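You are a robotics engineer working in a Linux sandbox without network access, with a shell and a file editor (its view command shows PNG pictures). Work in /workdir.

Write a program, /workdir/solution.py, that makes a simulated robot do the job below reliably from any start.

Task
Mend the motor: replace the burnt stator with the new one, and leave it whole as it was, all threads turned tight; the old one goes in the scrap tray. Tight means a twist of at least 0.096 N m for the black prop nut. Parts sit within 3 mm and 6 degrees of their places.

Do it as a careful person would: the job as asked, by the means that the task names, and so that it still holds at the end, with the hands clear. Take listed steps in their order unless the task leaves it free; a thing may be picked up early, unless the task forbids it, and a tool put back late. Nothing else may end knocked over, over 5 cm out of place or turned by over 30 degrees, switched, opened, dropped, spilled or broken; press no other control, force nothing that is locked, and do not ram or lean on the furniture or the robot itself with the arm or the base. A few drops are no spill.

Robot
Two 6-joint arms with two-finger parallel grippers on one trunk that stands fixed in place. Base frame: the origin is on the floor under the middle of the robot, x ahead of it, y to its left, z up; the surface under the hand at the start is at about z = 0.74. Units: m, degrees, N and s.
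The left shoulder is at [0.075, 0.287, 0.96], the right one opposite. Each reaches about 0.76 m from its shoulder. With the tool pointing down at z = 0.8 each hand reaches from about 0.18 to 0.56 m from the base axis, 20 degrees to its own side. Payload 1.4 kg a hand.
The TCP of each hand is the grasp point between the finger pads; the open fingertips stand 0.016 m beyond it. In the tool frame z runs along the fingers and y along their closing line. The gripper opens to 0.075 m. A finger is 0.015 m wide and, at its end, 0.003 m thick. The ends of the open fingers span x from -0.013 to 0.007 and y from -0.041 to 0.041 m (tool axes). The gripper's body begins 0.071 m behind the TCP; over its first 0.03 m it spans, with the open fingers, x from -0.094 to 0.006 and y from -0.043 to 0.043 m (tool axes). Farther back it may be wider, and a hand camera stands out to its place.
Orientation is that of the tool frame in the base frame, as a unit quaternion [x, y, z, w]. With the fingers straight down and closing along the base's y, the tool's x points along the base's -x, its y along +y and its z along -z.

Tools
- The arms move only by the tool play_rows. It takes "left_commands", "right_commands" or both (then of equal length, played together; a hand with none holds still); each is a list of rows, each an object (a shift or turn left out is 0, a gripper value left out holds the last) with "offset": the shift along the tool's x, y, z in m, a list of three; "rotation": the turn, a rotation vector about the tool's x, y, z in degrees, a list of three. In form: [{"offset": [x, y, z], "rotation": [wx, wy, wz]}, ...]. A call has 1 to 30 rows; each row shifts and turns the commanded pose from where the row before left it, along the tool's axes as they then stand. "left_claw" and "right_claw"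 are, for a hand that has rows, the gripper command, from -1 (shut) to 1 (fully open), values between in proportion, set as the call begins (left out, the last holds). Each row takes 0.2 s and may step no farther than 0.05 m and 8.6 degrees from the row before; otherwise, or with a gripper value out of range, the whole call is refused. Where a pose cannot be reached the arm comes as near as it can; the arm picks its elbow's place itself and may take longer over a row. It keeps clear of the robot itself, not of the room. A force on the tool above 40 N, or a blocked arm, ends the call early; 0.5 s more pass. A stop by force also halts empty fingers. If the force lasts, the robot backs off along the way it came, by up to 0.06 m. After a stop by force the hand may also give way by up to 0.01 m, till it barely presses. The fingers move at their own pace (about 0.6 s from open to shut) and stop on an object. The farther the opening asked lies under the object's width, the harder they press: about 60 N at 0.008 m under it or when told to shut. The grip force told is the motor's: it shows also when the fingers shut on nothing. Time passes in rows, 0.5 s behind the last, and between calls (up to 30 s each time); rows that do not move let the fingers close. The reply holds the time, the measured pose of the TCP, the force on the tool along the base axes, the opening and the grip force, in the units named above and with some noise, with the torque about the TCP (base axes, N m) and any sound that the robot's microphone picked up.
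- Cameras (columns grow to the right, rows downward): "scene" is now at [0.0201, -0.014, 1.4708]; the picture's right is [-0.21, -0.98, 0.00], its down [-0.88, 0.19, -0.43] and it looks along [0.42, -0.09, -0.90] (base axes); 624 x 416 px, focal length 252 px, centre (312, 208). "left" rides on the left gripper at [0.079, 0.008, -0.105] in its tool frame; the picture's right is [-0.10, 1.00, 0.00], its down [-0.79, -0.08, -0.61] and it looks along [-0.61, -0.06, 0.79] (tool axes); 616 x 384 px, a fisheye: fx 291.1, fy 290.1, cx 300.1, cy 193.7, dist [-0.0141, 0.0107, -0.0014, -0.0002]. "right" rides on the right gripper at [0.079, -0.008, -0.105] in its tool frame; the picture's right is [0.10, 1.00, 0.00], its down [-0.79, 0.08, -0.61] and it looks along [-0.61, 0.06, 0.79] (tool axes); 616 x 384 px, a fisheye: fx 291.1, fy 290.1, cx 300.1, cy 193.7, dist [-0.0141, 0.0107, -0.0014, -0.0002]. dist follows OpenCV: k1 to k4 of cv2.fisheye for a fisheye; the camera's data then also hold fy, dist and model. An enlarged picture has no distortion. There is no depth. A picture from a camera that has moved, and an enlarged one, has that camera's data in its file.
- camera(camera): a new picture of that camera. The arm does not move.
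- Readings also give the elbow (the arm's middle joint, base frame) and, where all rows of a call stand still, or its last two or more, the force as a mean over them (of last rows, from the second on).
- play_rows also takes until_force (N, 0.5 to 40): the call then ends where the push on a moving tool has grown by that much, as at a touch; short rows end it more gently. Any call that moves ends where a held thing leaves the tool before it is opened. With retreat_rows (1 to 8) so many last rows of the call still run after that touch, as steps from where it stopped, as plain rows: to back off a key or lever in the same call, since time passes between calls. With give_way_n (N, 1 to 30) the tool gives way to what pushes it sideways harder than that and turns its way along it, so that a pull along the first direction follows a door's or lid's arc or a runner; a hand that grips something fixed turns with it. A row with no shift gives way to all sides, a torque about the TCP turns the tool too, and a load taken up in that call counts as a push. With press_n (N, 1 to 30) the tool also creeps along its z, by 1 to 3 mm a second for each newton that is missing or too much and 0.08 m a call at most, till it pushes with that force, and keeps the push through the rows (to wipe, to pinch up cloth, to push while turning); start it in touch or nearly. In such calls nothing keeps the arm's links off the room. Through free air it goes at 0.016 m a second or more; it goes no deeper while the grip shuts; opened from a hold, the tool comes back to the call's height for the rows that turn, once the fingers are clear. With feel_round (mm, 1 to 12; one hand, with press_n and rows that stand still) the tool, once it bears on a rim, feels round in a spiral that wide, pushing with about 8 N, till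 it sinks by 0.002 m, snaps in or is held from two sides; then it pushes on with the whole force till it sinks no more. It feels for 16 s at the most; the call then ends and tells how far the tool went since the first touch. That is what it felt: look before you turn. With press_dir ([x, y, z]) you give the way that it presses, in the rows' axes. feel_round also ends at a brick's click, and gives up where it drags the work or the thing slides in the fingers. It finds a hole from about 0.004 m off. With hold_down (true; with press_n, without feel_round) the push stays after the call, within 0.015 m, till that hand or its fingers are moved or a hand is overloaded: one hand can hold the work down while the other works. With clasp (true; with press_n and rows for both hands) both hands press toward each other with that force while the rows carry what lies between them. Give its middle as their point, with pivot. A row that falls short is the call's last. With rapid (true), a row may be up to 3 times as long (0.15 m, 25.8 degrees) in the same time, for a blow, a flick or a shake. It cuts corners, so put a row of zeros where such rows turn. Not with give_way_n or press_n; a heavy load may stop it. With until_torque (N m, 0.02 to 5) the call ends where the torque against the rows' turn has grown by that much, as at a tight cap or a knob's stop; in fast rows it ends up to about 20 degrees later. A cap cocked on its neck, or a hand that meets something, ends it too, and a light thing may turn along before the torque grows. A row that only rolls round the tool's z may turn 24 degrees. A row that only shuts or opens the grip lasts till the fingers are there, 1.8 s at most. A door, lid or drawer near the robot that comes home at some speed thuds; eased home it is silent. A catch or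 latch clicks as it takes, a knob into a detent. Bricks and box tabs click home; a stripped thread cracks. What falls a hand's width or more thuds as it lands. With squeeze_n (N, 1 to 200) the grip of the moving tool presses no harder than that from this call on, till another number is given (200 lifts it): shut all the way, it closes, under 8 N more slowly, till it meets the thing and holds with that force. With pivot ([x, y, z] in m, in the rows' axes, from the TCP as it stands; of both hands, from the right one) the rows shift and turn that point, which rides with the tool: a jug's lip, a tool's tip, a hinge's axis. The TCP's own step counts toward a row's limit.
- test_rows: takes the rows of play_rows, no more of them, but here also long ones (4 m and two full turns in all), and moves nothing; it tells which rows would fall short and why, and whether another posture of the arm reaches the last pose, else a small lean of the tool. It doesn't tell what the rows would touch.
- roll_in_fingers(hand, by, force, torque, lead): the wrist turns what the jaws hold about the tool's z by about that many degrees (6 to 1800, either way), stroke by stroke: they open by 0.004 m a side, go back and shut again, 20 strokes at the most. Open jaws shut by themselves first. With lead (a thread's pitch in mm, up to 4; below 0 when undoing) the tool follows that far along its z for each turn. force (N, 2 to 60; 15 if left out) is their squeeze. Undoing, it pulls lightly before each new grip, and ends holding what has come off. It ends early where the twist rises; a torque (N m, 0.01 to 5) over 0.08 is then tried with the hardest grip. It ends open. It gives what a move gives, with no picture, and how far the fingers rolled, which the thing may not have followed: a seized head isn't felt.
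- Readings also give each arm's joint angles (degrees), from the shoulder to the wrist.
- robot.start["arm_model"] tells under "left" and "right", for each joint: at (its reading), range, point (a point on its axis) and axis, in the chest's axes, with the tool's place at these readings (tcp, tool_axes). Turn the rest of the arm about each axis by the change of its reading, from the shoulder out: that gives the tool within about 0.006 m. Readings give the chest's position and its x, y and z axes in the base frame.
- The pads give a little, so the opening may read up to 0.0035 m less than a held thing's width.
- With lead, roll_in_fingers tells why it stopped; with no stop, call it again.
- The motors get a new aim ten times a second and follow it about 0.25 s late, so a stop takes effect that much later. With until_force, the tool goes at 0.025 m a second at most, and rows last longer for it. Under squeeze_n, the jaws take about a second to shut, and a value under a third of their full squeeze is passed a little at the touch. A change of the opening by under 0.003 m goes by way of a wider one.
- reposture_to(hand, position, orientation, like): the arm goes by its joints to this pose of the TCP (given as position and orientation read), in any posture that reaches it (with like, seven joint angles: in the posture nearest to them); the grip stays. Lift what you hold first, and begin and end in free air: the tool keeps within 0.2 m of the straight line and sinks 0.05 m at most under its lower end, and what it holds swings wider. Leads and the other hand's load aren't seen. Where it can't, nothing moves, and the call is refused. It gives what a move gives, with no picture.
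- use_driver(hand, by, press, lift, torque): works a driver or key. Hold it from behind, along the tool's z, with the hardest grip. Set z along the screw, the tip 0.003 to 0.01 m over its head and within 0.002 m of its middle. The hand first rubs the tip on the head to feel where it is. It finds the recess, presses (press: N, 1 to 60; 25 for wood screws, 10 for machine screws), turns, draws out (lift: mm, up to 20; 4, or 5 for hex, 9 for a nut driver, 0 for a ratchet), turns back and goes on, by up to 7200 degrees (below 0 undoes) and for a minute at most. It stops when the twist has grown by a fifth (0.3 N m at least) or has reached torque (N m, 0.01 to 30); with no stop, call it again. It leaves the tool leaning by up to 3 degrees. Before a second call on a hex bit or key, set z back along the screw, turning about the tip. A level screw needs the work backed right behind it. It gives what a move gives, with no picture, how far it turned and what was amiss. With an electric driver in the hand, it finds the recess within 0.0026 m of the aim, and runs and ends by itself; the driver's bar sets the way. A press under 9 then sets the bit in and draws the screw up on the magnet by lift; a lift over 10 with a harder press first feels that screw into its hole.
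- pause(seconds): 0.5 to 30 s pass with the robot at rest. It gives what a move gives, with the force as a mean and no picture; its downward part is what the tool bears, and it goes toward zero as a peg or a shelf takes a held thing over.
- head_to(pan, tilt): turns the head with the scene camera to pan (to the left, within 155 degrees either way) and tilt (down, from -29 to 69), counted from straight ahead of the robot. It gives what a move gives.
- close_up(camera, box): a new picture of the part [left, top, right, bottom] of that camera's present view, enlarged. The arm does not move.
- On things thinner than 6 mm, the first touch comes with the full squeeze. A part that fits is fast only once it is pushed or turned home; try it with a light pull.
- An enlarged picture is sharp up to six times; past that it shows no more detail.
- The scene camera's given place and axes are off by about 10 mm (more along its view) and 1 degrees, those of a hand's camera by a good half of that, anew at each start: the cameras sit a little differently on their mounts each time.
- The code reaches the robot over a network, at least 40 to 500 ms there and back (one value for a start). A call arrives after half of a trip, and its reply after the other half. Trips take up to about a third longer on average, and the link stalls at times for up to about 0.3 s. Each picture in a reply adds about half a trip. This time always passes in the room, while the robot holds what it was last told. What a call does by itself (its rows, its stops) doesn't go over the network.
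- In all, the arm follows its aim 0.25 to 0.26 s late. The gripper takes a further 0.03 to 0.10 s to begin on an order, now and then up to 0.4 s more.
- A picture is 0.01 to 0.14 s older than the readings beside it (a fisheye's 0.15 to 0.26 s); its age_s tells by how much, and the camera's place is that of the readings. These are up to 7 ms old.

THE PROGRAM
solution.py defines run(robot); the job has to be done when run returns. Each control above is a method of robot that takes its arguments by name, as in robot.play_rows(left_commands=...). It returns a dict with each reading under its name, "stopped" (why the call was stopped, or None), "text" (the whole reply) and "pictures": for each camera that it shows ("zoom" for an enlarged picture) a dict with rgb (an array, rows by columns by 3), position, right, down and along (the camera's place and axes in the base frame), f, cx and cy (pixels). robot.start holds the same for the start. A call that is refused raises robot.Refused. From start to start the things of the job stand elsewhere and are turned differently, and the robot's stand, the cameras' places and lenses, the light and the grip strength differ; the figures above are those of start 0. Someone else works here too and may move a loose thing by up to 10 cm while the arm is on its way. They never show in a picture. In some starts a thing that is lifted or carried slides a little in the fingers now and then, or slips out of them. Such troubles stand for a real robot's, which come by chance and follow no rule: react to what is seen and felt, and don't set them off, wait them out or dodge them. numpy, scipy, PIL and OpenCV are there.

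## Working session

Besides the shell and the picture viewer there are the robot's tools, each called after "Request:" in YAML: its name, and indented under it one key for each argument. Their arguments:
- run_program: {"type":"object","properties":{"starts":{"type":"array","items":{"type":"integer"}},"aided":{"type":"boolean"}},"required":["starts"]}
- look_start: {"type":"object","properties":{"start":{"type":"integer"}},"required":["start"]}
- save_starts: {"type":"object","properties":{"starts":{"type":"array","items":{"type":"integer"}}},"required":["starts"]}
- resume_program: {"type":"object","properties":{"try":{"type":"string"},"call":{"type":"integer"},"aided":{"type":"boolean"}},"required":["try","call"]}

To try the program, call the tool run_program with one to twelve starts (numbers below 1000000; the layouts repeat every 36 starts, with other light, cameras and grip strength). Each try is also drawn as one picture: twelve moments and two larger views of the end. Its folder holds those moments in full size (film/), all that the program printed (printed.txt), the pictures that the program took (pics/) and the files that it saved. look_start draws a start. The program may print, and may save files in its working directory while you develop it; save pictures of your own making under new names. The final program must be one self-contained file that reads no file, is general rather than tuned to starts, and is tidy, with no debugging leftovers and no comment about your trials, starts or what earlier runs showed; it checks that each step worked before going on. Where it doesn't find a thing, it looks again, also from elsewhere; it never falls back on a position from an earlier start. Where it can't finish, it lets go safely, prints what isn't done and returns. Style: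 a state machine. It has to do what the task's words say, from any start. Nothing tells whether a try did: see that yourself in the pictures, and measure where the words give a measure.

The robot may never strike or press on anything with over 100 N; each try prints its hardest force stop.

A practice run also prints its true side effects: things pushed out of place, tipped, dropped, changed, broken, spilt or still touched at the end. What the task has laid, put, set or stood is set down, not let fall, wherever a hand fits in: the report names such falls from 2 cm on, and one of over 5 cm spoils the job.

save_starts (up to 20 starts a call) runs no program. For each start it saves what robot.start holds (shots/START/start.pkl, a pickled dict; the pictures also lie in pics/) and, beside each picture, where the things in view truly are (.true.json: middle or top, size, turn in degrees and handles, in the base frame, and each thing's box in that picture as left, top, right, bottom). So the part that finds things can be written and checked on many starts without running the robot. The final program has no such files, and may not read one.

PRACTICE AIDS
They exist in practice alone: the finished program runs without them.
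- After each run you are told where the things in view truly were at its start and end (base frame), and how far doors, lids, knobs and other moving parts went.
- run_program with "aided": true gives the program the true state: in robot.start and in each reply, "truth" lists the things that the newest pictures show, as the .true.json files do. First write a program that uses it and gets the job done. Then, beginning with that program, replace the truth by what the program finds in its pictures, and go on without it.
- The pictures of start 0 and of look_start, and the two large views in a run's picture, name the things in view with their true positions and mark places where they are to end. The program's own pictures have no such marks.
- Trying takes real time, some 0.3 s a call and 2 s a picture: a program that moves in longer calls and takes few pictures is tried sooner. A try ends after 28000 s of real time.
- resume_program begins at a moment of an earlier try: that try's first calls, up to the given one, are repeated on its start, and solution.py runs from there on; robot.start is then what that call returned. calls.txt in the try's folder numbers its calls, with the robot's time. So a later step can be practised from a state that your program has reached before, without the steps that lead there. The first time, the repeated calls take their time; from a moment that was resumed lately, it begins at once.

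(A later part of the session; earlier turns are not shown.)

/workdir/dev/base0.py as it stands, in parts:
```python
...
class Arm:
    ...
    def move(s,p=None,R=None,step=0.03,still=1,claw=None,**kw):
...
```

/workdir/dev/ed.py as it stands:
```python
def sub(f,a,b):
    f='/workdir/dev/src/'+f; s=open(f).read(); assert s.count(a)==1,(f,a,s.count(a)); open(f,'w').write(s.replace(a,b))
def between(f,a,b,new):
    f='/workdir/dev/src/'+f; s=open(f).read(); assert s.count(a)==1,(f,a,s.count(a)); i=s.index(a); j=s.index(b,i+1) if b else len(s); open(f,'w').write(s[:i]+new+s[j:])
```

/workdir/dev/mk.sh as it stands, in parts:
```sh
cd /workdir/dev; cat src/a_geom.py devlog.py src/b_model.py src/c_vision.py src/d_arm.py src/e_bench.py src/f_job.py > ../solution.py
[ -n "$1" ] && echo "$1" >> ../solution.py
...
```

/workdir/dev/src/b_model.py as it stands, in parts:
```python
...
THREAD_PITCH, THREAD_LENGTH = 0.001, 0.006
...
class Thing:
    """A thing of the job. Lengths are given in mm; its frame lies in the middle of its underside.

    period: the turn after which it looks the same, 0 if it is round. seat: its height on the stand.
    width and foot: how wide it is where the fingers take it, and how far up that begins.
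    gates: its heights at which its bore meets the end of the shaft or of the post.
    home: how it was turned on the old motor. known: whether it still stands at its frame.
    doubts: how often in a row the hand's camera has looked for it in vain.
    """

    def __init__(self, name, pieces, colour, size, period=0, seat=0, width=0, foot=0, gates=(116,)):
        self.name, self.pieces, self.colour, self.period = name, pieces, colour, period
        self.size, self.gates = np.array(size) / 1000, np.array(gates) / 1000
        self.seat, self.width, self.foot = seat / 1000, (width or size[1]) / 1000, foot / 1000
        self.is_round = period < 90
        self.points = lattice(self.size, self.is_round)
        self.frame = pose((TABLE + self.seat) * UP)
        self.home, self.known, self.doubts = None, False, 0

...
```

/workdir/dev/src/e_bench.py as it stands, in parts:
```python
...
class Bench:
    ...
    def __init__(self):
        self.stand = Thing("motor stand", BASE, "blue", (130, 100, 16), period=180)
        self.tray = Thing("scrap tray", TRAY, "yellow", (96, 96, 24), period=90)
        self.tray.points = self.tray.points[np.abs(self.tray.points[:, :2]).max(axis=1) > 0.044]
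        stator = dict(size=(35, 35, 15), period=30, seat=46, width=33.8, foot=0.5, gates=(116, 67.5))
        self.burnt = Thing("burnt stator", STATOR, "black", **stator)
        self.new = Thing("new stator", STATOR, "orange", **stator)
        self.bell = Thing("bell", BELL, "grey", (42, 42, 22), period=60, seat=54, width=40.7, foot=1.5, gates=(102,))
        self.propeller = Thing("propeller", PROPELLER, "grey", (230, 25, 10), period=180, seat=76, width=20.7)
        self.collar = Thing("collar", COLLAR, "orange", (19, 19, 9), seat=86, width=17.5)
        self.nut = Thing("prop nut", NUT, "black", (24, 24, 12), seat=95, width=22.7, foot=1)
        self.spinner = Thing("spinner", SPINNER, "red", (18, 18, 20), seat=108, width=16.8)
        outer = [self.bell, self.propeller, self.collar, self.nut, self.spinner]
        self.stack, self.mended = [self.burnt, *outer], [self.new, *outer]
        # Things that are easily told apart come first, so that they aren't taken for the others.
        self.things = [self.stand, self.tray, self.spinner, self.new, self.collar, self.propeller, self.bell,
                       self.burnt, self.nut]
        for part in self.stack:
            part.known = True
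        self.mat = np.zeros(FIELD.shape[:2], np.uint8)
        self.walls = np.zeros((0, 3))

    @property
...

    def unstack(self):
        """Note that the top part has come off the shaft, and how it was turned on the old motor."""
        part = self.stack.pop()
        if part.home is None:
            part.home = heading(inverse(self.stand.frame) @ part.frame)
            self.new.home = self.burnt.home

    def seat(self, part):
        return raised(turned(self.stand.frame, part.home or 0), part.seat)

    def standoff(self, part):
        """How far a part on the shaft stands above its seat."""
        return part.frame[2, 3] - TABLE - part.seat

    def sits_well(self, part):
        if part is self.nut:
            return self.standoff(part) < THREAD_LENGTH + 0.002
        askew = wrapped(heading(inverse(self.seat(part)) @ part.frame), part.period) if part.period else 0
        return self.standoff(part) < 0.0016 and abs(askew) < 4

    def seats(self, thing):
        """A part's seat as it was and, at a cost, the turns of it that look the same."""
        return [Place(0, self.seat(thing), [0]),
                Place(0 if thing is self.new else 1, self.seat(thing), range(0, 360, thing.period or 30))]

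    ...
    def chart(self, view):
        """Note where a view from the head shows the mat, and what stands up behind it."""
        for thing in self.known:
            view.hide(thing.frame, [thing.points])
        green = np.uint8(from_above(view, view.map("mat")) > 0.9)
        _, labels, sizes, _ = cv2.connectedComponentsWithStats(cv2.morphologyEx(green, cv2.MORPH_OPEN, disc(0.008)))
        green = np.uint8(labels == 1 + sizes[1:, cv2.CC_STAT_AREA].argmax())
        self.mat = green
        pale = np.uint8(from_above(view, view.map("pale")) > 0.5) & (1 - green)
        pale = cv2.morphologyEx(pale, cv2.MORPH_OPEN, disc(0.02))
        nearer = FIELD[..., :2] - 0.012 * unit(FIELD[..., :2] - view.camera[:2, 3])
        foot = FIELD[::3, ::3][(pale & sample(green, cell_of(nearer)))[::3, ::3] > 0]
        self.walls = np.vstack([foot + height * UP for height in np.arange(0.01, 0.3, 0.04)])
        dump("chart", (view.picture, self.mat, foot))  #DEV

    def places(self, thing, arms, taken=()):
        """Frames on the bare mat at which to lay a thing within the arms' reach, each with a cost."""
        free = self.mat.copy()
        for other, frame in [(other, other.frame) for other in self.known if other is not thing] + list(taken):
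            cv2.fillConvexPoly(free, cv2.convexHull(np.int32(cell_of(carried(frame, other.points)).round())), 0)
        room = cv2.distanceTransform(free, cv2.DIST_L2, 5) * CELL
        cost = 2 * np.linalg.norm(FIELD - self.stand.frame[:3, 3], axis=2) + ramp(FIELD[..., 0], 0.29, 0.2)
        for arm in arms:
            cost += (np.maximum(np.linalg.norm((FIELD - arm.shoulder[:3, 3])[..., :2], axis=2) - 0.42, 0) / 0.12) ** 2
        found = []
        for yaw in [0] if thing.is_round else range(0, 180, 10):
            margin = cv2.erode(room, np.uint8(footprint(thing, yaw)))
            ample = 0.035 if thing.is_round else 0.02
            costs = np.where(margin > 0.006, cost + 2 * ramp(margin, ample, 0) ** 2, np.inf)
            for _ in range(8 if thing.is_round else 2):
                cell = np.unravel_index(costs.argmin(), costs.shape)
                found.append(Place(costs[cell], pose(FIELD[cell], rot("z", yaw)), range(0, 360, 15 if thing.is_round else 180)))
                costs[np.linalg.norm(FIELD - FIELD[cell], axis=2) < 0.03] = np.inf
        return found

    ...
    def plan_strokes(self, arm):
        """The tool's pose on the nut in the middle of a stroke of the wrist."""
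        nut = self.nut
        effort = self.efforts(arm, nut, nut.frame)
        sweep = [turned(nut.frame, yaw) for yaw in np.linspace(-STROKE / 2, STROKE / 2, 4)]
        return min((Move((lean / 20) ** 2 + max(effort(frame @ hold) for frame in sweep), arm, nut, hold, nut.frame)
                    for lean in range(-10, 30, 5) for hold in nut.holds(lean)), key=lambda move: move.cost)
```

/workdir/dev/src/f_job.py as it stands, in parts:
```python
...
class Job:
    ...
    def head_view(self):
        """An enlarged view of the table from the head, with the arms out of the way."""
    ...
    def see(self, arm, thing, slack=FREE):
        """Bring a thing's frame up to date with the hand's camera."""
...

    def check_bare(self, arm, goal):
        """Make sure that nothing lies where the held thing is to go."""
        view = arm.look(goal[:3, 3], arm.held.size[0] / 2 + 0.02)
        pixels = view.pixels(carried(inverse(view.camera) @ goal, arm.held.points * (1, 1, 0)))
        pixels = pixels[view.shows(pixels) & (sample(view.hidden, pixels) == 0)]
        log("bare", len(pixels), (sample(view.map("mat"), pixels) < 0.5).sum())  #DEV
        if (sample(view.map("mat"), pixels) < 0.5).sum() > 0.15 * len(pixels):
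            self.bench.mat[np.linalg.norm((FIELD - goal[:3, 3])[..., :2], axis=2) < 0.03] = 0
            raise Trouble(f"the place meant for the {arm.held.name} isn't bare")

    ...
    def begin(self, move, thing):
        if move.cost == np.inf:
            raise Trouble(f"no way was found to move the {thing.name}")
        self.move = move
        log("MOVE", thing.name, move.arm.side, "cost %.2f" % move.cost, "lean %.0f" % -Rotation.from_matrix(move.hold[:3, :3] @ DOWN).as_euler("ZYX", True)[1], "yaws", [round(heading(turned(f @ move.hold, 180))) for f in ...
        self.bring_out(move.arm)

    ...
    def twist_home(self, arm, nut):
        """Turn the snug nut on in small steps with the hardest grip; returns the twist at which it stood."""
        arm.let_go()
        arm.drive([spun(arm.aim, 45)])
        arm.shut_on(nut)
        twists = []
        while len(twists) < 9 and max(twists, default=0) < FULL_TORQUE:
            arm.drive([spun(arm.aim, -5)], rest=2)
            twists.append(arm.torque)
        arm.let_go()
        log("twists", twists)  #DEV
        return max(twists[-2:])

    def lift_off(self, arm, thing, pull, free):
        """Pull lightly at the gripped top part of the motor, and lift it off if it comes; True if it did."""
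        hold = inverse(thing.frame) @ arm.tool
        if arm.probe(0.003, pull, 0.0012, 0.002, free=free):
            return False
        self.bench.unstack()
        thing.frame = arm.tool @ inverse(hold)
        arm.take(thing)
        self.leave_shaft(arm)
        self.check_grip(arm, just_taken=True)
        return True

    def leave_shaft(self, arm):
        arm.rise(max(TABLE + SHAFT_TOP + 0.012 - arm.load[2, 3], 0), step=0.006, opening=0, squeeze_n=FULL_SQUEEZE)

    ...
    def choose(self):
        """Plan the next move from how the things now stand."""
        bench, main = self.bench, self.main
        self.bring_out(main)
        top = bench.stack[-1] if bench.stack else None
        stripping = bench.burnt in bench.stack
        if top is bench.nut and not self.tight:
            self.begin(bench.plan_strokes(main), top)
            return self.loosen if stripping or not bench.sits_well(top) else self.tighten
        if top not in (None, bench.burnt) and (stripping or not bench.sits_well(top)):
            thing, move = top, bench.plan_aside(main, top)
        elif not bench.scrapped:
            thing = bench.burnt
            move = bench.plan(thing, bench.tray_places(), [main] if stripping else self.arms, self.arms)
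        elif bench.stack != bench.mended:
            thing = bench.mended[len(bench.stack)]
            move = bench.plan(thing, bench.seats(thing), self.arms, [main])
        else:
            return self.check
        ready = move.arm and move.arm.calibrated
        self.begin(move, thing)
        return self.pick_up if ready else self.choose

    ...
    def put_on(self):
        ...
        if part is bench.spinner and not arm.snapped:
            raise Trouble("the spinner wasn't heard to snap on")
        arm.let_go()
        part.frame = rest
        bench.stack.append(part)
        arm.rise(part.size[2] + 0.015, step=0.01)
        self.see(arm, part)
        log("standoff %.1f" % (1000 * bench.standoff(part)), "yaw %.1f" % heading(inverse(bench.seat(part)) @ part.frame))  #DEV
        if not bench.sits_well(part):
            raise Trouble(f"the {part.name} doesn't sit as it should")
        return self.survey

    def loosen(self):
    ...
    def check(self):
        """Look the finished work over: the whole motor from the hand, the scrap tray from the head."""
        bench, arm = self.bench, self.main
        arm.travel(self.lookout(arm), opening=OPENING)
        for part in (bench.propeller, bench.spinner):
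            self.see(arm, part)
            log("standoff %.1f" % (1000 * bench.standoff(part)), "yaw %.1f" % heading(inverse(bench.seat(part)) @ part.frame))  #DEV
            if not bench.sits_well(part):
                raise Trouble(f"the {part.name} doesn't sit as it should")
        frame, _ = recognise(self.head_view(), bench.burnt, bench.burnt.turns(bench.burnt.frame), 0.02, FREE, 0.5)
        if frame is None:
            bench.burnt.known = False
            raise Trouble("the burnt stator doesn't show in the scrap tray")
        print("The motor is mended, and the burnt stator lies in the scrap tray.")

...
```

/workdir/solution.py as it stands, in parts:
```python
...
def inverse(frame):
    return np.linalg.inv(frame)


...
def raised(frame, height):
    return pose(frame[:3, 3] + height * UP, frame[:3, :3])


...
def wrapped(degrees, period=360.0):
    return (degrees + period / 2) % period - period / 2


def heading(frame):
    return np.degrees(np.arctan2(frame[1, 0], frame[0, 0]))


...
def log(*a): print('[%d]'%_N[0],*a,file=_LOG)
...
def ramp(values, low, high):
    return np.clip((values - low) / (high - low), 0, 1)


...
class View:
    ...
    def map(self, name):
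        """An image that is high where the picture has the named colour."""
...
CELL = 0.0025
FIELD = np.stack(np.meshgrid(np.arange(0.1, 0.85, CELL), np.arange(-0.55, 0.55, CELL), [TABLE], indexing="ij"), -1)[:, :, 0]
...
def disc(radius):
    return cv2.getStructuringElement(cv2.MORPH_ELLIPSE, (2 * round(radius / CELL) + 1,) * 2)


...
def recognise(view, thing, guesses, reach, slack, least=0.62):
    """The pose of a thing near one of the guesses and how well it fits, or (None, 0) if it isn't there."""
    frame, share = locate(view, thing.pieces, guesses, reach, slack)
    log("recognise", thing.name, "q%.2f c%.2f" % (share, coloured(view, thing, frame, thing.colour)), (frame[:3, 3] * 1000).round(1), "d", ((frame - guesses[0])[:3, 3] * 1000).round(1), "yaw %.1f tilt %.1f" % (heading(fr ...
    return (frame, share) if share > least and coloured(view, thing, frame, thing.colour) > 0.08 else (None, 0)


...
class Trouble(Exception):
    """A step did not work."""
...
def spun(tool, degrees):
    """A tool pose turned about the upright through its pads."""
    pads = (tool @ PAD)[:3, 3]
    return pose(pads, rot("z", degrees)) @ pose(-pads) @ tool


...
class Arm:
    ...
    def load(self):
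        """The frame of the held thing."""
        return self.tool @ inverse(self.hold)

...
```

View /tmp/m.png

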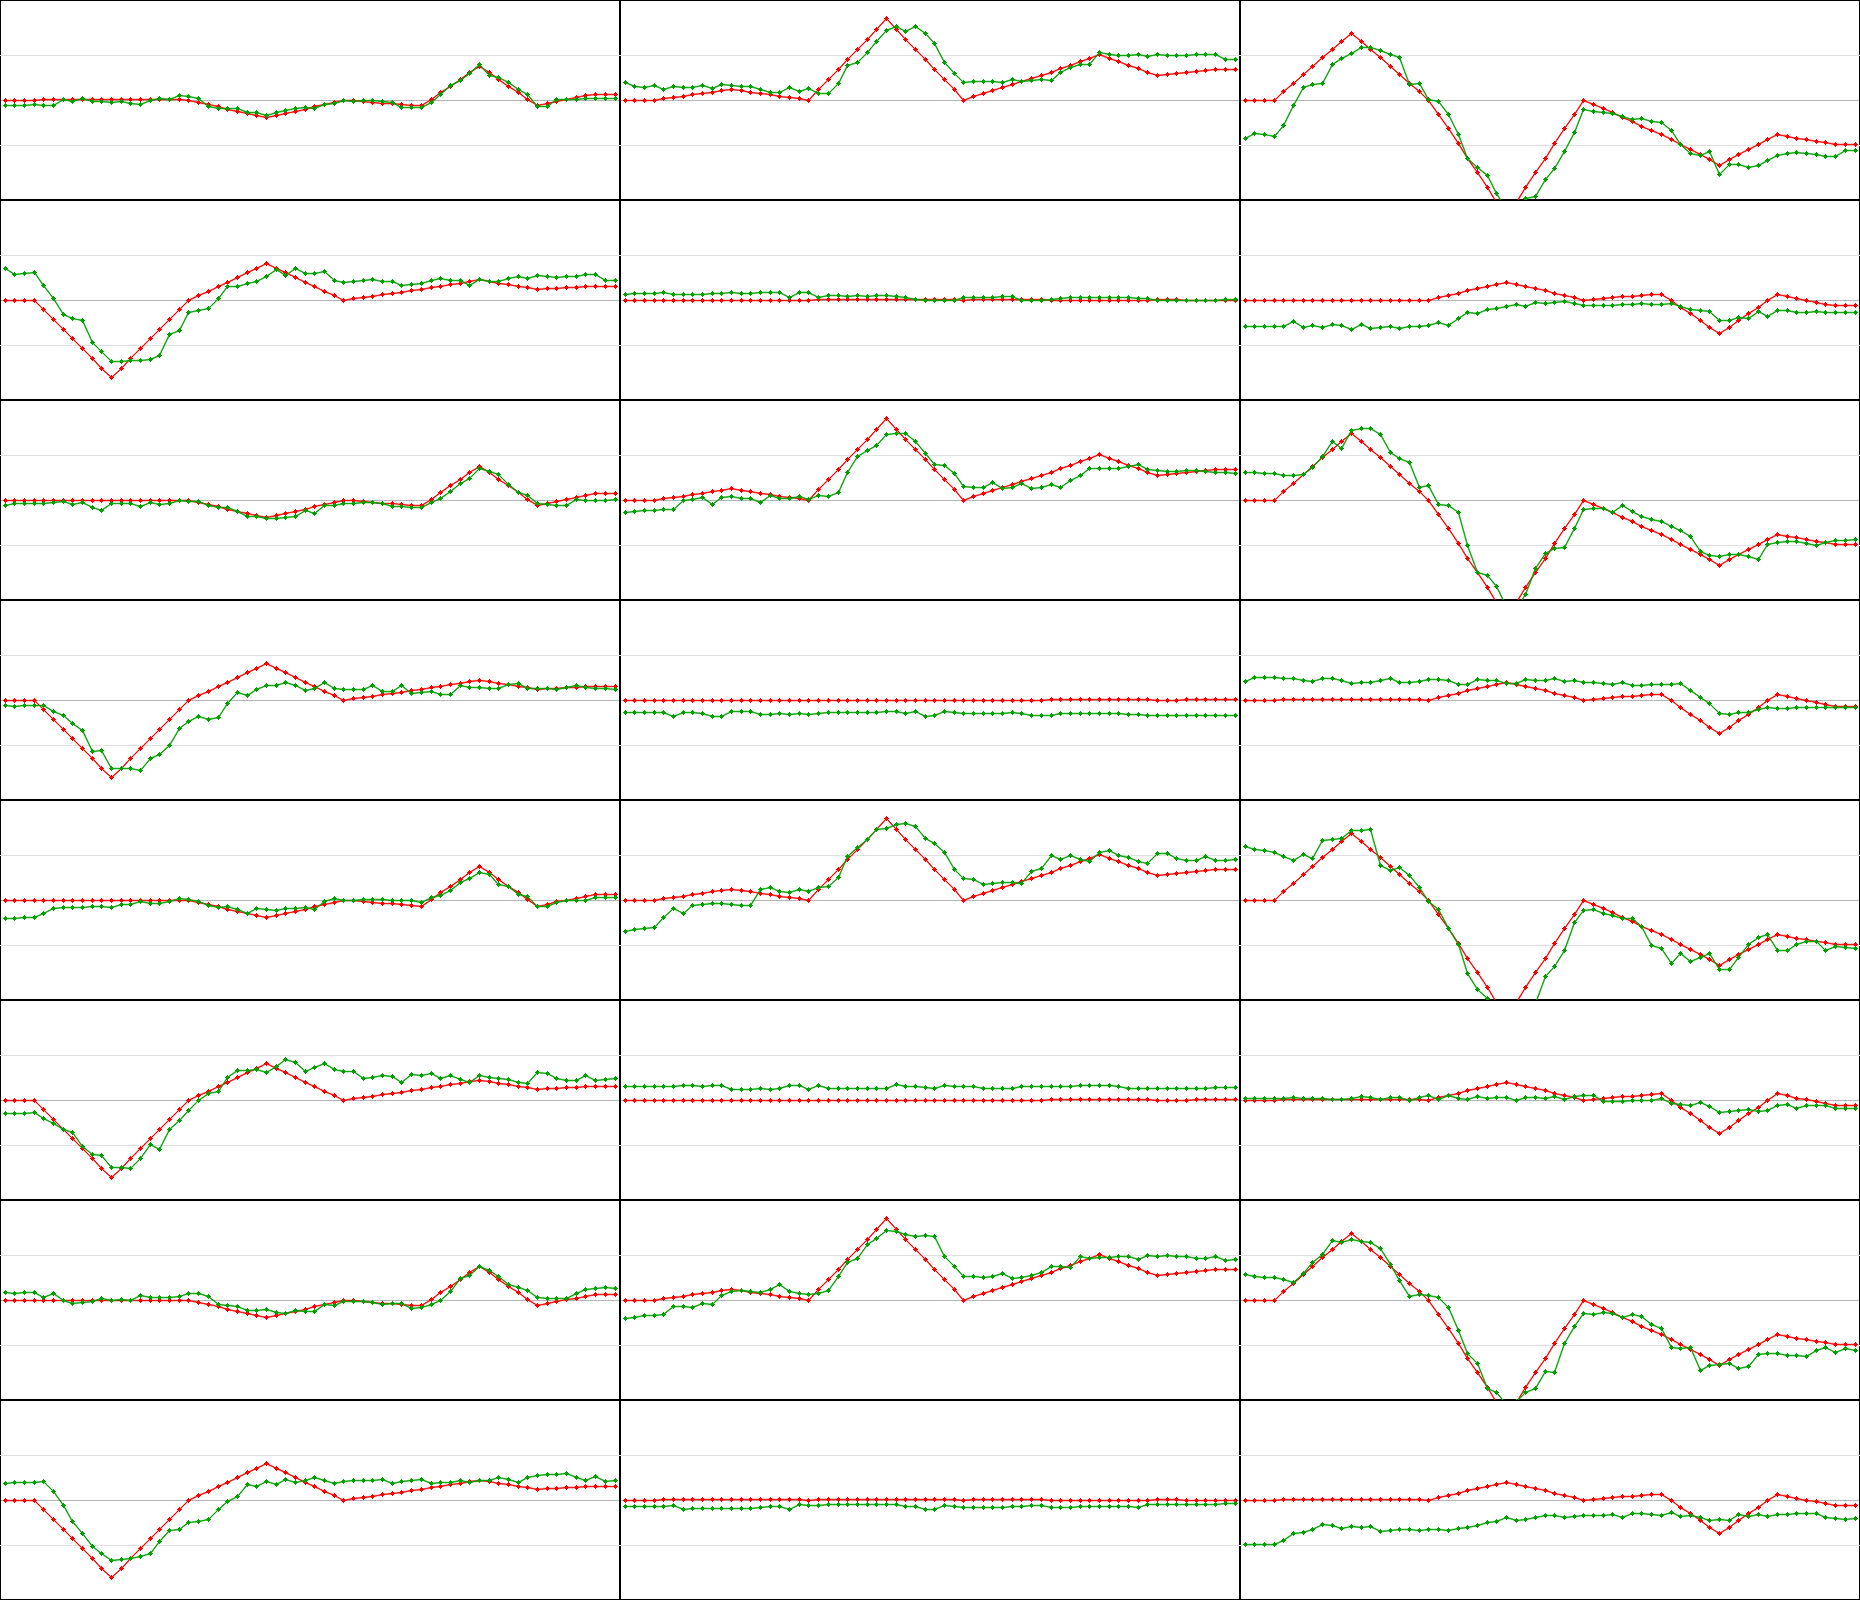

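```bash
cd /workdir/dev; python3 - <<'EOF'
import json,glob,collections
C=collections.Counter()
for d in glob.glob('/workdir/shots/*'):
    T={}
    for f in glob.glob(d+'/pics/*.true.json')+glob.glob(d+'/*.true.json'):
        j=json.load(open(f)); j=j if isinstance(j,list) else j.get('things',j)
        for t in j: T[t['name']]=t
    C[tuple((T[n]['yaw']-T['motor test stand']['yaw'])%360 if n in T else None for n in ('long propeller','motor bell','burnt stator','orange collar','red spinner'))]+=1
print(C)
EOF
cat > /tmp/e.py <<'EOF'
from ed import *
sub('b_model.py','''    home: how it was turned on the old motor. known: whether it still stands at its frame.
    doubts: how often in a row the hand's camera has looked for it in vain.
''','''    known: whether it still stands at its frame. doubts: how often in a row a hand has looked for it in vain.
''')
sub('b_model.py','self.home, self.known, self.doubts = None, False, 0','self.known, self.doubts = False, 0')
between('e_bench.py','    def unstack(self):','    def standoff','''    def seat(self, part):
        return raised(self.stand.frame, part.seat)

''')
between('e_bench.py','    def sits_well(self','    def seats','''    def sits_well(self, part):
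        """Whether a part on the shaft is turned as it was and, unless others lie on it, is down on its seat."""
        askew = wrapped(heading(inverse(self.seat(part)) @ part.frame), part.period) if part.period else 0
        most = THREAD_LENGTH + 0.002 if part is self.nut else 0.0016
        return abs(askew) < 4 and (part is not self.stack[-1] or self.standoff(part) < most)

''')
sub('f_job.py','self.bench.unstack()','self.bench.stack.pop()')
sub('e_bench.py','''        self.walls = np.zeros((0, 3))
''','''        self.walls, self.wall_gaps, self.shunned = np.zeros((0, 3)), np.ones(FIELD.shape[:2]), []
''')
between('e_bench.py','''        nearer = FIELD[..., :2]''','''        self.walls = np.vstack''','''        self.wall_gaps = cv2.distanceTransform(1 - pale, cv2.DIST_L2, 5) * CELL
        foot = FIELD[::3, ::3][(pale & cv2.dilate(green, disc(0.012)))[::3, ::3] > 0]
''')
sub('e_bench.py','''        for arm in arms:
            cost +=''','''        cost += ramp(self.wall_gaps, 0.15, 0.05)
        for spot in self.shunned:
            cost += 5 * (np.linalg.norm((FIELD - spot[:3, 3])[..., :2], axis=2) < 0.05)
        for arm in arms:
            cost +=''')
sub('f_job.py','''            self.bench.mat[np.linalg.norm((FIELD - goal[:3, 3])[..., :2], axis=2) < 0.03] = 0
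''','')
sub('f_job.py','''                self.leave_shaft(arm)
            return self.look_around if''','''                self.leave_shaft(arm)
            else:
                bench.shunned.append(self.move.goal)
            return self.look_around if''')
sub('e_bench.py','seat=86, width=17.5)','seat=86, width=17.5, foot=1.5)')
between('f_job.py','''        stripping = bench.burnt in bench.stack''','''            thing, move = top,''','''        stripping = bench.burnt in bench.stack or not all(map(bench.sits_well, bench.stack))
        if top is bench.nut and (stripping or not self.tight):
            self.tight = False
            self.begin(bench.plan_strokes(main), top)
            return self.loosen if stripping else self.tighten
        if stripping and top is not bench.burnt:
''')
sub('f_job.py','''        if not bench.sits_well(part):
            raise Trouble(f"the {part.name} doesn't sit as it should")
        return self.survey
''','''        self.check_stack(arm)
        return self.survey
''')
sub('f_job.py','''    def check_bare(self''','''    def check_stack(self, arm):
        """Make sure that the parts on the shaft sit well, and that work above the propeller hasn't turned it."""
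        bench = self.bench
        if bench.propeller in bench.stack[:-1]:
            self.see(arm, bench.propeller)
            log("standoff prop yaw %.1f" % heading(inverse(bench.stand.frame) @ bench.propeller.frame))  #DEV
        for part in bench.stack:
            if not bench.sits_well(part):
                raise Trouble(f"the {part.name} doesn't sit as it should")

    def check_bare(self''')
between('f_job.py','''        for part in (bench.propeller, bench.spinner):''','''        frame, _ = recognise(self.head_view()''','''        self.see(arm, bench.spinner)
        self.check_stack(arm)
''')
sub('f_job.py','len(twists) < 9 and','len(twists) < 15 and')
sub('f_job.py','spun(arm.aim, -5)','spun(arm.aim, -3)')
EOF
PYTHONPATH=. python3 /tmp/e.py; sh mk.sh 'DEV_TROUBLES=5'; grep -n "home" ../solution.py; grep -E "recognise propeller" ../runs/026_start{44,50,58}/log.txt | cut -c1-140 | sed 's/.*026_//'
```

```text
Counter({(90.0, 0.0, 0.0, 0.0, 0.0): 34, (90.0, 0.0, 0.0, None, 0.0): 1, (90.0, 0.0, None, 0.0, 0.0): 1})
1319:    def twist_home(self, arm, nut):
1493:        """Run the nut down till it is snug, twist it home, and see that it stands on its seat."""
1496:            if arm.torque > SNUG_TORQUE and self.twist_home(arm, nut) > TIGHT_TORQUE:
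start44/log.txt:[198] recognise propeller q0.98 c0.99 [436.  -82.1 815.3] d [ 0.   0.1 -0.7] yaw 43.7 tilt 0.0
start44/log.txt:[201] recognise propeller q0.99 c0.98 [436.  -82.1 815.2] d [-0.   0.1 -0.1] yaw 43.7 tilt 0.1
start44/log.txt:[208] recognise propeller q0.92 c0.95 [437.4 -80.8 863.4] d [-0.2  0.3 -0. ] yaw 43.7 tilt 0.2
start44/log.txt:[211] recognise propeller q0.93 c0.94 [ 471.3 -188.6  811.2] d [ 0. -0. -0.] yaw 39.5 tilt 0.4
start44/log.txt:[223] recognise propeller q0.99 c0.94 [ 472.8 -191.   740.8] d [ 0.3 -1.9  1.8] yaw 39.2 tilt 0.3
start44/log.txt:[427] recognise propeller q0.97 c0.93 [ 473.5 -190.1  737.5] d [ 0.7  0.9 -3.3] yaw 39.6 tilt 0.6
start44/log.txt:[435] recognise propeller q0.98 c0.94 [ 473.5 -189.8  737.2] d [-0.1  0.4  0.1] yaw 39.5 tilt 0.1
start44/log.txt:[439] recognise propeller q0.91 c0.96 [ 473.5 -189.3  760.3] d [0.1 0.5 0. ] yaw 39.7 tilt 0.1
start44/log.txt:[443] recognise propeller q0.92 c0.95 [434.7 -81.5 865.2] d [0. 0. 0.] yaw 44.3 tilt 0.4
start44/log.txt:[463] recognise propeller q0.95 c0.99 [436.2 -82.5 814.6] d [ 0.2 -0.3 -1.4] yaw 44.0 tilt 0.1
start44/log.txt:[697] recognise propeller q0.92 c0.98 [436.1 -82.5 816.1] d [ 0.1 -0.3  1.5] yaw 44.0 tilt 0.1
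start50/log.txt:[185] recognise propeller q0.98 c0.99 [ 387.2 -114.   815.3] d [-0.1  0.1 -0.7] yaw 67.8 tilt 0.1
start50/log.txt:[188] recognise propeller q0.95 c0.99 [ 387.2 -114.1  815.2] d [-0.   0.  -0.1] yaw 67.8 tilt 0.1
start50/log.txt:[199] recognise propeller q0.89 c0.97 [ 389.4 -114.   868.7] d [ 0.4 -0.3  0. ] yaw 68.1 tilt 0.2
start50/log.txt:[202] recognise propeller q0.87 c0.96 [289.2 -88.  811.2] d [ 0.1  0.1 -0. ] yaw 60.7 tilt 0.2
start50/log.txt:[214] recognise propeller q0.95 c0.95 [288.5 -90.1 740.8] d [-0.3 -0.6  1.8] yaw 60.5 tilt 0.5
start50/log.txt:[384] recognise propeller q0.96 c0.96 [288. -92. 739.] d [-0.5 -2.  -1.7] yaw 60.6 tilt 0.5
start50/log.txt:[393] recognise propeller q0.95 c0.96 [288.1 -91.  739.1] d [0.1 1.  0.1] yaw 60.6 tilt 0.2
start50/log.txt:[398] recognise propeller q0.91 c0.96 [288.1 -92.5 763.7] d [-0.  -1.3 -0. ] yaw 60.6 tilt 0.3
start50/log.txt:[403] recognise propeller q0.91 c0.97 [ 385.9 -114.4  865.6] d [-0. -0. -0.] yaw 67.3 tilt 0.3
start50/log.txt:[423] recognise propeller q0.95 c0.99 [ 387.2 -114.2  814.6] d [-0.  -0.1 -1.4] yaw 67.5 tilt 0.1
start50/log.txt:[646] recognise propeller q0.86 c0.99 [ 387.3 -114.2  815.8] d [ 0.1 -0.2  1.2] yaw 67.7 tilt 0.1
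start58/log.txt:[214] recognise propeller q0.95 c0.99 [494.3 -86.9 815.2] d [ 0.1 -0.1 -0.8] yaw 61.6 tilt 0.1
start58/log.txt:[217] recognise propeller q0.95 c0.98 [494.4 -86.9 815.2] d [ 0.2 -0.1  0.1] yaw 61.6 tilt 0.1
start58/log.txt:[230] recognise propeller q0.83 c0.98 [495.5 -87.1 866.5] d [ 1.1 -0.4 -0. ] yaw 62.2 tilt 0.6
start58/log.txt:[233] recognise propeller q0.88 c0.96 [ 358.4 -145.8  811.2] d [-0.  0. -0.] yaw -19.5 tilt 0.6
start58/log.txt:[245] recognise propeller q0.95 c0.96 [ 355.5 -146.8  739.9] d [ 0.1 -0.8  1.1] yaw -19.5 tilt 0.7
start58/log.txt:[470] recognise propeller q0.94 c0.95 [ 355.1 -144.1  737.7] d [-0.3  2.7 -2.3] yaw -19.3 tilt 0.6
start58/log.txt:[478] recognise propeller q0.94 c0.95 [ 356.2 -143.6  738. ] d [ 1.   0.5 -0. ] yaw -19.4 tilt 0.5
start58/log.txt:[486] recognise propeller q0.76 c0.95 [ 356.  -144.1  759.4] d [ 0.1  0.9 -0.1] yaw -19.4 tilt 0.6
start58/log.txt:[491] recognise propeller q0.87 c0.97 [493.6 -87.1 862.6] d [ 0.   0.2 -0. ] yaw 60.9 tilt 0.7
start58/log.txt:[510] recognise propeller q0.95 c0.99 [493.9 -86.7 815.3] d [-0.3  0.1 -0.7] yaw 61.5 tilt 0.0
start58/log.txt:[756] recognise propeller q0.91 c0.96 [494.1 -86.8 815.3] d [-0.1 -0.  -0.1] yaw 61.8 tilt 0.1
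```

Request:
run_program:
  starts: [9,37,46,48,61,64,69,39]
  aided: true

```text
start 9: the program ran to its end; ended at 1436 s after 707 calls; force stops 0; side effects: none; picture: runs/027_start9/film.png
truly, at the start (base frame, m): motor test stand middle [0.446, -0.219, 0.798], turned -139.0 degrees; stator middle [0.295, -0.185, 0.748], turned 155.0 degrees; motor bell middle [0.446, -0.219, 0.805], turned -139.0 degrees; long propeller middle [0.446, -0.219, 0.821], turned -49.0 degrees; orange collar middle [0.446, -0.219, 0.83], turned -139.0 degrees; black prop nut middle [0.446, -0.219, 0.841], turned -139.0 degrees; red spinner middle [0.446, -0.219, 0.858], turned -139.0 degrees; burnt stator middle [0.446, -0.219, 0.794], turned -139.0 degrees; scrap top [0.4, -0.064, 0.744], turned -172.0 degrees; red motor arm middle [0.304, -0.505, 0.76], turned -45.0 degrees; scrap tray middle [0.4, -0.064, 0.752], turned -172.0 degrees; silver motor arm middle [0.261, -0.549, 0.76], turned -45.0 degrees; silver motor arm middle [0.217, -0.593, 0.76], turned -45.0 degrees; motor leaflet middle [0.662, -0.272, 0.873], turned -136.0 degrees; blue flight controller middle [0.403, -0.612, 0.744], turned -135.0 degrees
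truly, at the end (base frame, m): motor test stand middle [0.446, -0.219, 0.798], turned -139.0 degrees; stator middle [0.446, -0.219, 0.794], turned 71.0 degrees; motor bell middle [0.446, -0.219, 0.805], turned -139.0 degrees; long propeller middle [0.446, -0.219, 0.821], turned -49.0 degrees; orange collar middle [0.446, -0.219, 0.83], turned -136.0 degrees; black prop nut middle [0.446, -0.219, 0.841], turned -76.0 degrees; red spinner middle [0.446, -0.219, 0.858], turned -139.0 degrees; burnt stator middle [0.402, -0.066, 0.752], turned -172.0 degrees; scrap top [0.4, -0.064, 0.744], turned -172.0 degrees; red motor arm middle [0.304, -0.505, 0.76], turned -45.0 degrees; silver motor arm middle [0.261, -0.549, 0.76], turned -45.0 degrees; silver motor arm middle [0.217, -0.593, 0.76], turned -45.0 degrees; red motor arm middle [0.173, -0.637, 0.76], turned -45.0 degrees; blue flight controller middle [0.403, -0.612, 0.744], turned -135.0 degrees; green canopy middle [0.354, -0.676, 0.75], turned -135.0 degrees; green power board middle [0.294, -0.736, 0.748], turned -135.0 degrees
pick_up: the new stator doesn't show where it was
put_on: the spinner wasn't heard to snap on
The motor is mended, and the burnt stator lies in the scrap tray.

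start 37: the program ran to its end; ended at 1426 s after 768 calls; force stops 0; side effects: none; picture: runs/027_start37/film.png
truly, at the start (base frame, m): motor test stand middle [0.439, -0.025, 0.798], turned -91.0 degrees; stator middle [0.532, 0.074, 0.748], turned -49.0 degrees; motor bell middle [0.439, -0.025, 0.805], turned -91.0 degrees; long propeller middle [0.439, -0.025, 0.821], turned -1.0 degrees; orange collar middle [0.439, -0.025, 0.83], turned -91.0 degrees; black prop nut middle [0.439, -0.025, 0.841], turned -91.0 degrees; red spinner middle [0.439, -0.025, 0.858], turned -91.0 degrees; burnt stator middle [0.439, -0.025, 0.794], turned -91.0 degrees; scrap top [0.589, 0.196, 0.744], turned -135.0 degrees; red motor arm middle [0.375, -0.364, 0.76], turned -45.0 degrees; motor leaflet middle [0.624, -0.224, 0.873], turned -127.0 degrees; silver motor arm middle [0.331, -0.407, 0.76], turned -45.0 degrees; scrap tray middle [0.589, 0.196, 0.752], turned -135.0 degrees; silver motor arm middle [0.287, -0.451, 0.76], turned -45.0 degrees
truly, at the end (base frame, m): motor test stand middle [0.441, -0.026, 0.798], turned -90.0 degrees; stator middle [0.441, -0.026, 0.794], turned 30.0 degrees; motor bell middle [0.441, -0.027, 0.805], turned -90.0 degrees; long propeller middle [0.441, -0.027, 0.821], turned 0.0 degrees; orange collar middle [0.441, -0.027, 0.83], turned -93.0 degrees; black prop nut middle [0.441, -0.026, 0.841], turned -52.0 degrees; red spinner middle [0.441, -0.026, 0.858], turned -90.0 degrees; burnt stator middle [0.587, 0.197, 0.752], turned -120.0 degrees; scrap top [0.589, 0.196, 0.744], turned -135.0 degrees; silver motor arm middle [0.287, -0.451, 0.76], turned -45.0 degrees; red motor arm middle [0.244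, -0.495, 0.76], turned -45.0 degrees; silver motor arm middle [0.331, -0.407, 0.76], turned -45.0 degrees; red motor arm middle [0.375, -0.364, 0.76], turned -45.0 degrees; green canopy middle [0.424, -0.534, 0.75], turned -135.0 degrees; green power board middle [0.364, -0.595, 0.748], turned -135.0 degrees; blue flight controller middle [0.474, -0.471, 0.744], turned -135.0 degrees
The motor is mended, and the burnt stator lies in the scrap tray.

start 46: the program ran to its end; ended at 1080 s after 680 calls; force stops 0; side effects: none; picture: runs/027_start46/film.png
truly, at the start (base frame, m): motor test stand middle [0.386, -0.17, 0.798], turned -177.0 degrees; stator middle [0.187, -0.264, 0.748], turned -74.0 degrees; motor bell middle [0.386, -0.17, 0.805], turned -177.0 degrees; long propeller middle [0.386, -0.17, 0.821], turned -87.0 degrees; orange collar middle [0.386, -0.17, 0.83], turned -177.0 degrees; black prop nut middle [0.386, -0.17, 0.841], turned -177.0 degrees; red spinner middle [0.386, -0.17, 0.858], turned -177.0 degrees; burnt stator middle [0.386, -0.17, 0.794], turned -177.0 degrees; scrap top [0.483, 0.019, 0.744], turned -135.0 degrees; motor leaflet middle [0.535, -0.345, 0.873], turned -134.0 degrees; scrap tray middle [0.483, 0.019, 0.752], turned -135.0 degrees; red motor arm middle [0.269, -0.54, 0.76], turned -45.0 degrees; silver motor arm middle [0.225, -0.584, 0.76], turned -45.0 degrees
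truly, at the end (base frame, m): motor test stand middle [0.386, -0.17, 0.798], turned -177.0 degrees; stator middle [0.386, -0.17, 0.794], turned -177.0 degrees; motor bell middle [0.386, -0.17, 0.805], turned -177.0 degrees; long propeller middle [0.386, -0.17, 0.821], turned -87.0 degrees; orange collar middle [0.385, -0.17, 0.83], turned -178.0 degrees; black prop nut middle [0.386, -0.17, 0.841], turned -87.0 degrees; red spinner middle [0.386, -0.17, 0.858], turned -176.0 degrees; burnt stator middle [0.482, 0.018, 0.752], turned -165.0 degrees; scrap top [0.483, 0.019, 0.744], turned -135.0 degrees; red motor arm middle [0.269, -0.54, 0.76], turned -45.0 degrees; silver motor arm middle [0.225, -0.584, 0.76], turned -45.0 degrees; silver motor arm middle [0.181, -0.628, 0.76], turned -45.0 degrees; motor leaflet middle [0.535, -0.345, 0.873], turned -134.0 degrees; blue flight controller middle [0.368, -0.648, 0.744], turned -135.0 degrees; red motor arm middle [0.138, -0.672, 0.76], turned -45.0 degrees; green canopy middle [0.318, -0.711, 0.75], turned -135.0 degrees
The motor is mended, and the burnt stator lies in the scrap tray.

start 48: the program ran to its end; ended at 1490 s after 795 calls; force stops 0; side effects: none; picture: runs/027_start48/film.png
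truly, at the start (base frame, m): motor test stand middle [0.428, 0.034, 0.798], turned -137.0 degrees; stator middle [0.665, 0.037, 0.748], turned -81.0 degrees; motor bell middle [0.428, 0.034, 0.805], turned -137.0 degrees; long propeller middle [0.428, 0.034, 0.821], turned -47.0 degrees; orange collar middle [0.428, 0.034, 0.83], turned -137.0 degrees; black prop nut middle [0.428, 0.034, 0.841], turned -137.0 degrees; red spinner middle [0.428, 0.034, 0.858], turned -137.0 degrees; burnt stator middle [0.428, 0.034, 0.794], turned -137.0 degrees; scrap top [0.589, 0.196, 0.744], turned -135.0 degrees; scrap tray middle [0.589, 0.196, 0.752], turned -135.0 degrees; red motor arm middle [0.375, -0.364, 0.76], turned -45.0 degrees
truly, at the end (base frame, m): motor test stand middle [0.428, 0.034, 0.798], turned -137.0 degrees; stator middle [0.428, 0.034, 0.794], turned 13.0 degrees; motor bell middle [0.429, 0.034, 0.805], turned -137.0 degrees; long propeller middle [0.429, 0.034, 0.821], turned -47.0 degrees; orange collar middle [0.429, 0.034, 0.83], turned -137.0 degrees; black prop nut middle [0.428, 0.034, 0.841], turned -94.0 degrees; red spinner middle [0.428, 0.034, 0.858], turned -135.0 degrees; burnt stator middle [0.586, 0.196, 0.752], turned -150.0 degrees; scrap top [0.589, 0.196, 0.744], turned -135.0 degrees; silver motor arm middle [0.287, -0.451, 0.76], turned -45.0 degrees; red motor arm middle [0.244, -0.495, 0.76], turned -45.0 degrees; silver motor arm middle [0.331, -0.407, 0.76], turned -45.0 degrees; red motor arm middle [0.375, -0.364, 0.76], turned -45.0 degrees; green canopy middle [0.424, -0.534, 0.75], turned -135.0 degrees; green power board middle [0.364, -0.595, 0.748], turned -135.0 degrees; blue flight controller middle [0.474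, -0.471, 0.744], turned -135.0 degrees
put_on: the left arm stopped: the pose is out of reach
lay_down: the left arm stopped: the pose is out of reach
The motor is mended, and the burnt stator lies in the scrap tray.

start 61: the program ran to its end; ended at 1088 s after 637 calls; force stops 0; side effects: none; picture: runs/027_start61/film.png
truly, at the start (base frame, m): motor test stand middle [0.407, 0.06, 0.798], turned -74.0 degrees; stator middle [0.369, 0.311, 0.748], turned -113.0 degrees; motor bell middle [0.407, 0.06, 0.805], turned -74.0 degrees; long propeller middle [0.407, 0.06, 0.821], turned 16.0 degrees; orange collar middle [0.407, 0.06, 0.83], turned -74.0 degrees; black prop nut middle [0.407, 0.06, 0.841], turned -74.0 degrees; red spinner middle [0.407, 0.06, 0.858], turned -74.0 degrees; burnt stator middle [0.407, 0.06, 0.794], turned -74.0 degrees; scrap top [0.225, 0.181, 0.744], turned -141.0 degrees; scrap tray middle [0.225, 0.181, 0.752], turned -141.0 degrees; motor leaflet middle [0.647, 0.209, 0.873], turned -107.0 degrees; red motor arm middle [0.522, -0.192, 0.76], turned 0.0 degrees; silver motor arm middle [0.522, -0.254, 0.76], turned 0.0 degrees
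truly, at the end (base frame, m): motor test stand middle [0.407, 0.06, 0.798], turned -74.0 degrees; stator middle [0.407, 0.06, 0.794], turned 166.0 degrees; motor bell middle [0.407, 0.06, 0.805], turned -74.0 degrees; long propeller middle [0.407, 0.061, 0.821], turned 16.0 degrees; orange collar middle [0.407, 0.061, 0.83], turned -74.0 degrees; black prop nut middle [0.407, 0.06, 0.841], turned 23.0 degrees; red spinner middle [0.407, 0.06, 0.858], turned -74.0 degrees; burnt stator middle [0.22, 0.19, 0.752], turned 39.0 degrees; scrap top [0.225, 0.181, 0.744], turned -141.0 degrees; scrap tray middle [0.225, 0.181, 0.752], turned -141.0 degrees; red motor arm middle [0.522, -0.378, 0.76], turned 0.0 degrees; silver motor arm middle [0.522, -0.316, 0.76], turned 0.0 degrees
The motor is mended, and the burnt stator lies in the scrap tray.

start 64: the program ran to its end; ended at 1128 s after 713 calls; force stops 0; side effects: none; picture: runs/027_start64/film.png
truly, at the start (base frame, m): motor test stand middle [0.45, -0.143, 0.798], turned -105.0 degrees; stator middle [0.544, -0.016, 0.748], turned -62.0 degrees; motor bell middle [0.45, -0.143, 0.805], turned -105.0 degrees; long propeller middle [0.45, -0.143, 0.821], turned -15.0 degrees; orange collar middle [0.45, -0.143, 0.83], turned -105.0 degrees; black prop nut middle [0.45, -0.143, 0.841], turned -105.0 degrees; red spinner middle [0.45, -0.143, 0.858], turned -105.0 degrees; burnt stator middle [0.45, -0.143, 0.794], turned -105.0 degrees; scrap top [0.589, 0.125, 0.744], turned -135.0 degrees; red motor arm middle [0.375, -0.434, 0.76], turned -45.0 degrees; motor leaflet middle [0.634, -0.271, 0.873], turned -143.0 degrees; silver motor arm middle [0.331, -0.478, 0.76],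 turned -45.0 degrees; scrap tray middle [0.589, 0.125, 0.752], turned -135.0 degrees; silver motor arm middle [0.287, -0.522, 0.76], turned -45.0 degrees
truly, at the end (base frame, m): motor test stand middle [0.451, -0.144, 0.798], turned -104.0 degrees; stator middle [0.451, -0.144, 0.794], turned -105.0 degrees; motor bell middle [0.451, -0.144, 0.805], turned -104.0 degrees; long propeller middle [0.452, -0.144, 0.821], turned -14.0 degrees; orange collar middle [0.451, -0.143, 0.83], turned -104.0 degrees; black prop nut middle [0.451, -0.144, 0.841], turned 1.0 degrees; red spinner middle [0.451, -0.144, 0.858], turned -106.0 degrees; burnt stator middle [0.588, 0.123, 0.752], turned -89.0 degrees; scrap top [0.589, 0.125, 0.744], turned -135.0 degrees; silver motor arm middle [0.331, -0.478, 0.76], turned -45.0 degrees; silver motor arm middle [0.287, -0.522, 0.76], turned -45.0 degrees; red motor arm middle [0.375, -0.434, 0.76], turned -45.0 degrees; red motor arm middle [0.244, -0.566, 0.76], turned -45.0 degrees; green canopy middle [0.424, -0.605, 0.75], turned -135.0 degrees; blue flight controller middle [0.474, -0.542, 0.744], turned -135.0 degrees; green power board middle [0.364, -0.665, 0.748], turned -135.0 degrees
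The motor is mended, and the burnt stator lies in the scrap tray.

start 69: the program ran to its end; ended at 729 s after 407 calls; force stops 0; side effects: none; picture: runs/027_start69/film.png
truly, at the start (base frame, m): motor test stand middle [0.445, -0.113, 0.798], turned -110.0 degrees; stator middle [0.7, -0.057, 0.748], turned 149.0 degrees; motor bell middle [0.445, -0.113, 0.805], turned -110.0 degrees; long propeller middle [0.445, -0.113, 0.821], turned -20.0 degrees; orange collar middle [0.445, -0.113, 0.83], turned -110.0 degrees; black prop nut middle [0.445, -0.113, 0.841], turned -110.0 degrees; red spinner middle [0.445, -0.113, 0.858], turned -110.0 degrees; burnt stator middle [0.445, -0.113, 0.794], turned -110.0 degrees; scrap top [0.66, 0.055, 0.744], turned -135.0 degrees; red motor arm middle [0.446, -0.505, 0.76], turned -45.0 degrees; silver motor arm middle [0.402, -0.549, 0.76], turned -45.0 degrees
truly, at the end (base frame, m): motor test stand middle [0.455, -0.125, 0.798], turned -99.0 degrees; stator middle [0.655, 0.052, 0.768], turned 151.0 degrees; motor bell middle [0.517, -0.256, 0.751], turned -130.0 degrees; long propeller middle [0.399, -0.251, 0.745], turned -124.0 degrees; orange collar middle [0.351, -0.272, 0.744], turned 155.0 degrees; black prop nut middle [0.389, -0.312, 0.746], turned -106.0 degrees; red spinner middle [0.423, -0.341, 0.75], turned -179.0 degrees; burnt stator middle [0.656, 0.053, 0.752], turned -119.0 degrees; scrap top [0.66, 0.055, 0.744], turned -135.0 degrees; silver motor arm middle [0.402, -0.549, 0.76], turned -45.0 degrees; silver motor arm middle [0.358, -0.593, 0.76], turned -45.0 degrees; red motor arm middle [0.446, -0.505, 0.76], turned -45.0 degrees; red motor arm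 middle [0.314, -0.637, 0.76], turned -45.0 degrees; scrap tray middle [0.66, 0.055, 0.752], turned -135.0 degrees
loosen: the motor stand doesn't show where it was
lay_down: the burnt stator doesn't show where it was
pick_up: the burnt stator doesn't show where it was
look_around: the new stator wasn't found
look_around: the new stator wasn't found

start 39: the program ran to its end; ended at 720 s after 337 calls; force stops 2, the hardest at 43 N; side effects: mr stand is still touched; mr burnt is still touched; picture: runs/027_start39/film.png
truly, at the start (base frame, m): motor test stand middle [0.447, -0.038, 0.798], turned -147.0 degrees; stator middle [0.255, -0.132, 0.748], turned 35.0 degrees; motor bell middle [0.447, -0.038, 0.805], turned -147.0 degrees; long propeller middle [0.447, -0.038, 0.821], turned -57.0 degrees; orange collar middle [0.447, -0.038, 0.83], turned -147.0 degrees; black prop nut middle [0.447, -0.038, 0.841], turned -147.0 degrees; red spinner middle [0.447, -0.038, 0.858], turned -147.0 degrees; burnt stator middle [0.447, -0.038, 0.794], turned -147.0 degrees; scrap top [0.554, 0.09, 0.744], turned -135.0 degrees; motor leaflet middle [0.544, -0.24, 0.873], turned -143.0 degrees; scrap tray middle [0.554, 0.09, 0.752], turned -135.0 degrees; red motor arm middle [0.34, -0.47, 0.76], turned -45.0 degrees
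truly, at the end (base frame, m): motor test stand middle [0.447, -0.038, 0.798], turned -147.0 degrees; stator middle [0.255, -0.132, 0.748], turned 35.0 degrees; motor bell middle [0.429, -0.159, 0.751], turned 151.0 degrees; long propeller middle [0.353, -0.11, 0.745], turned 20.0 degrees; orange collar middle [0.307, -0.125, 0.744], turned -136.0 degrees; black prop nut middle [0.31, -0.165, 0.746], turned -99.0 degrees; red spinner middle [0.28, -0.199, 0.75], turned -120.0 degrees; burnt stator middle [0.545, 0.076, 0.802], turned -135.0 degrees; scrap top [0.554, 0.09, 0.744], turned -135.0 degrees; scrap tray middle [0.554, 0.09, 0.752], turned -135.0 degrees; motor leaflet middle [0.544, -0.24, 0.873], turned -143.0 degrees
pick_up: the motor stand doesn't show where it was
pick_up: the motor stand doesn't show where it was
pick_up: the motor stand doesn't show where it was
lay_down: the right arm stopped: stopped in row 8 (right hand): the force on the tool passed its limit at 40 N (the readings are from after the stop); the commanded pose is now the measured one
lay_down: the right arm stopped: stopped in row 7 (right hand): the force on the tool passed its limit at 43 N (the readings are from after the stop); the commanded pose is now the measured one
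```

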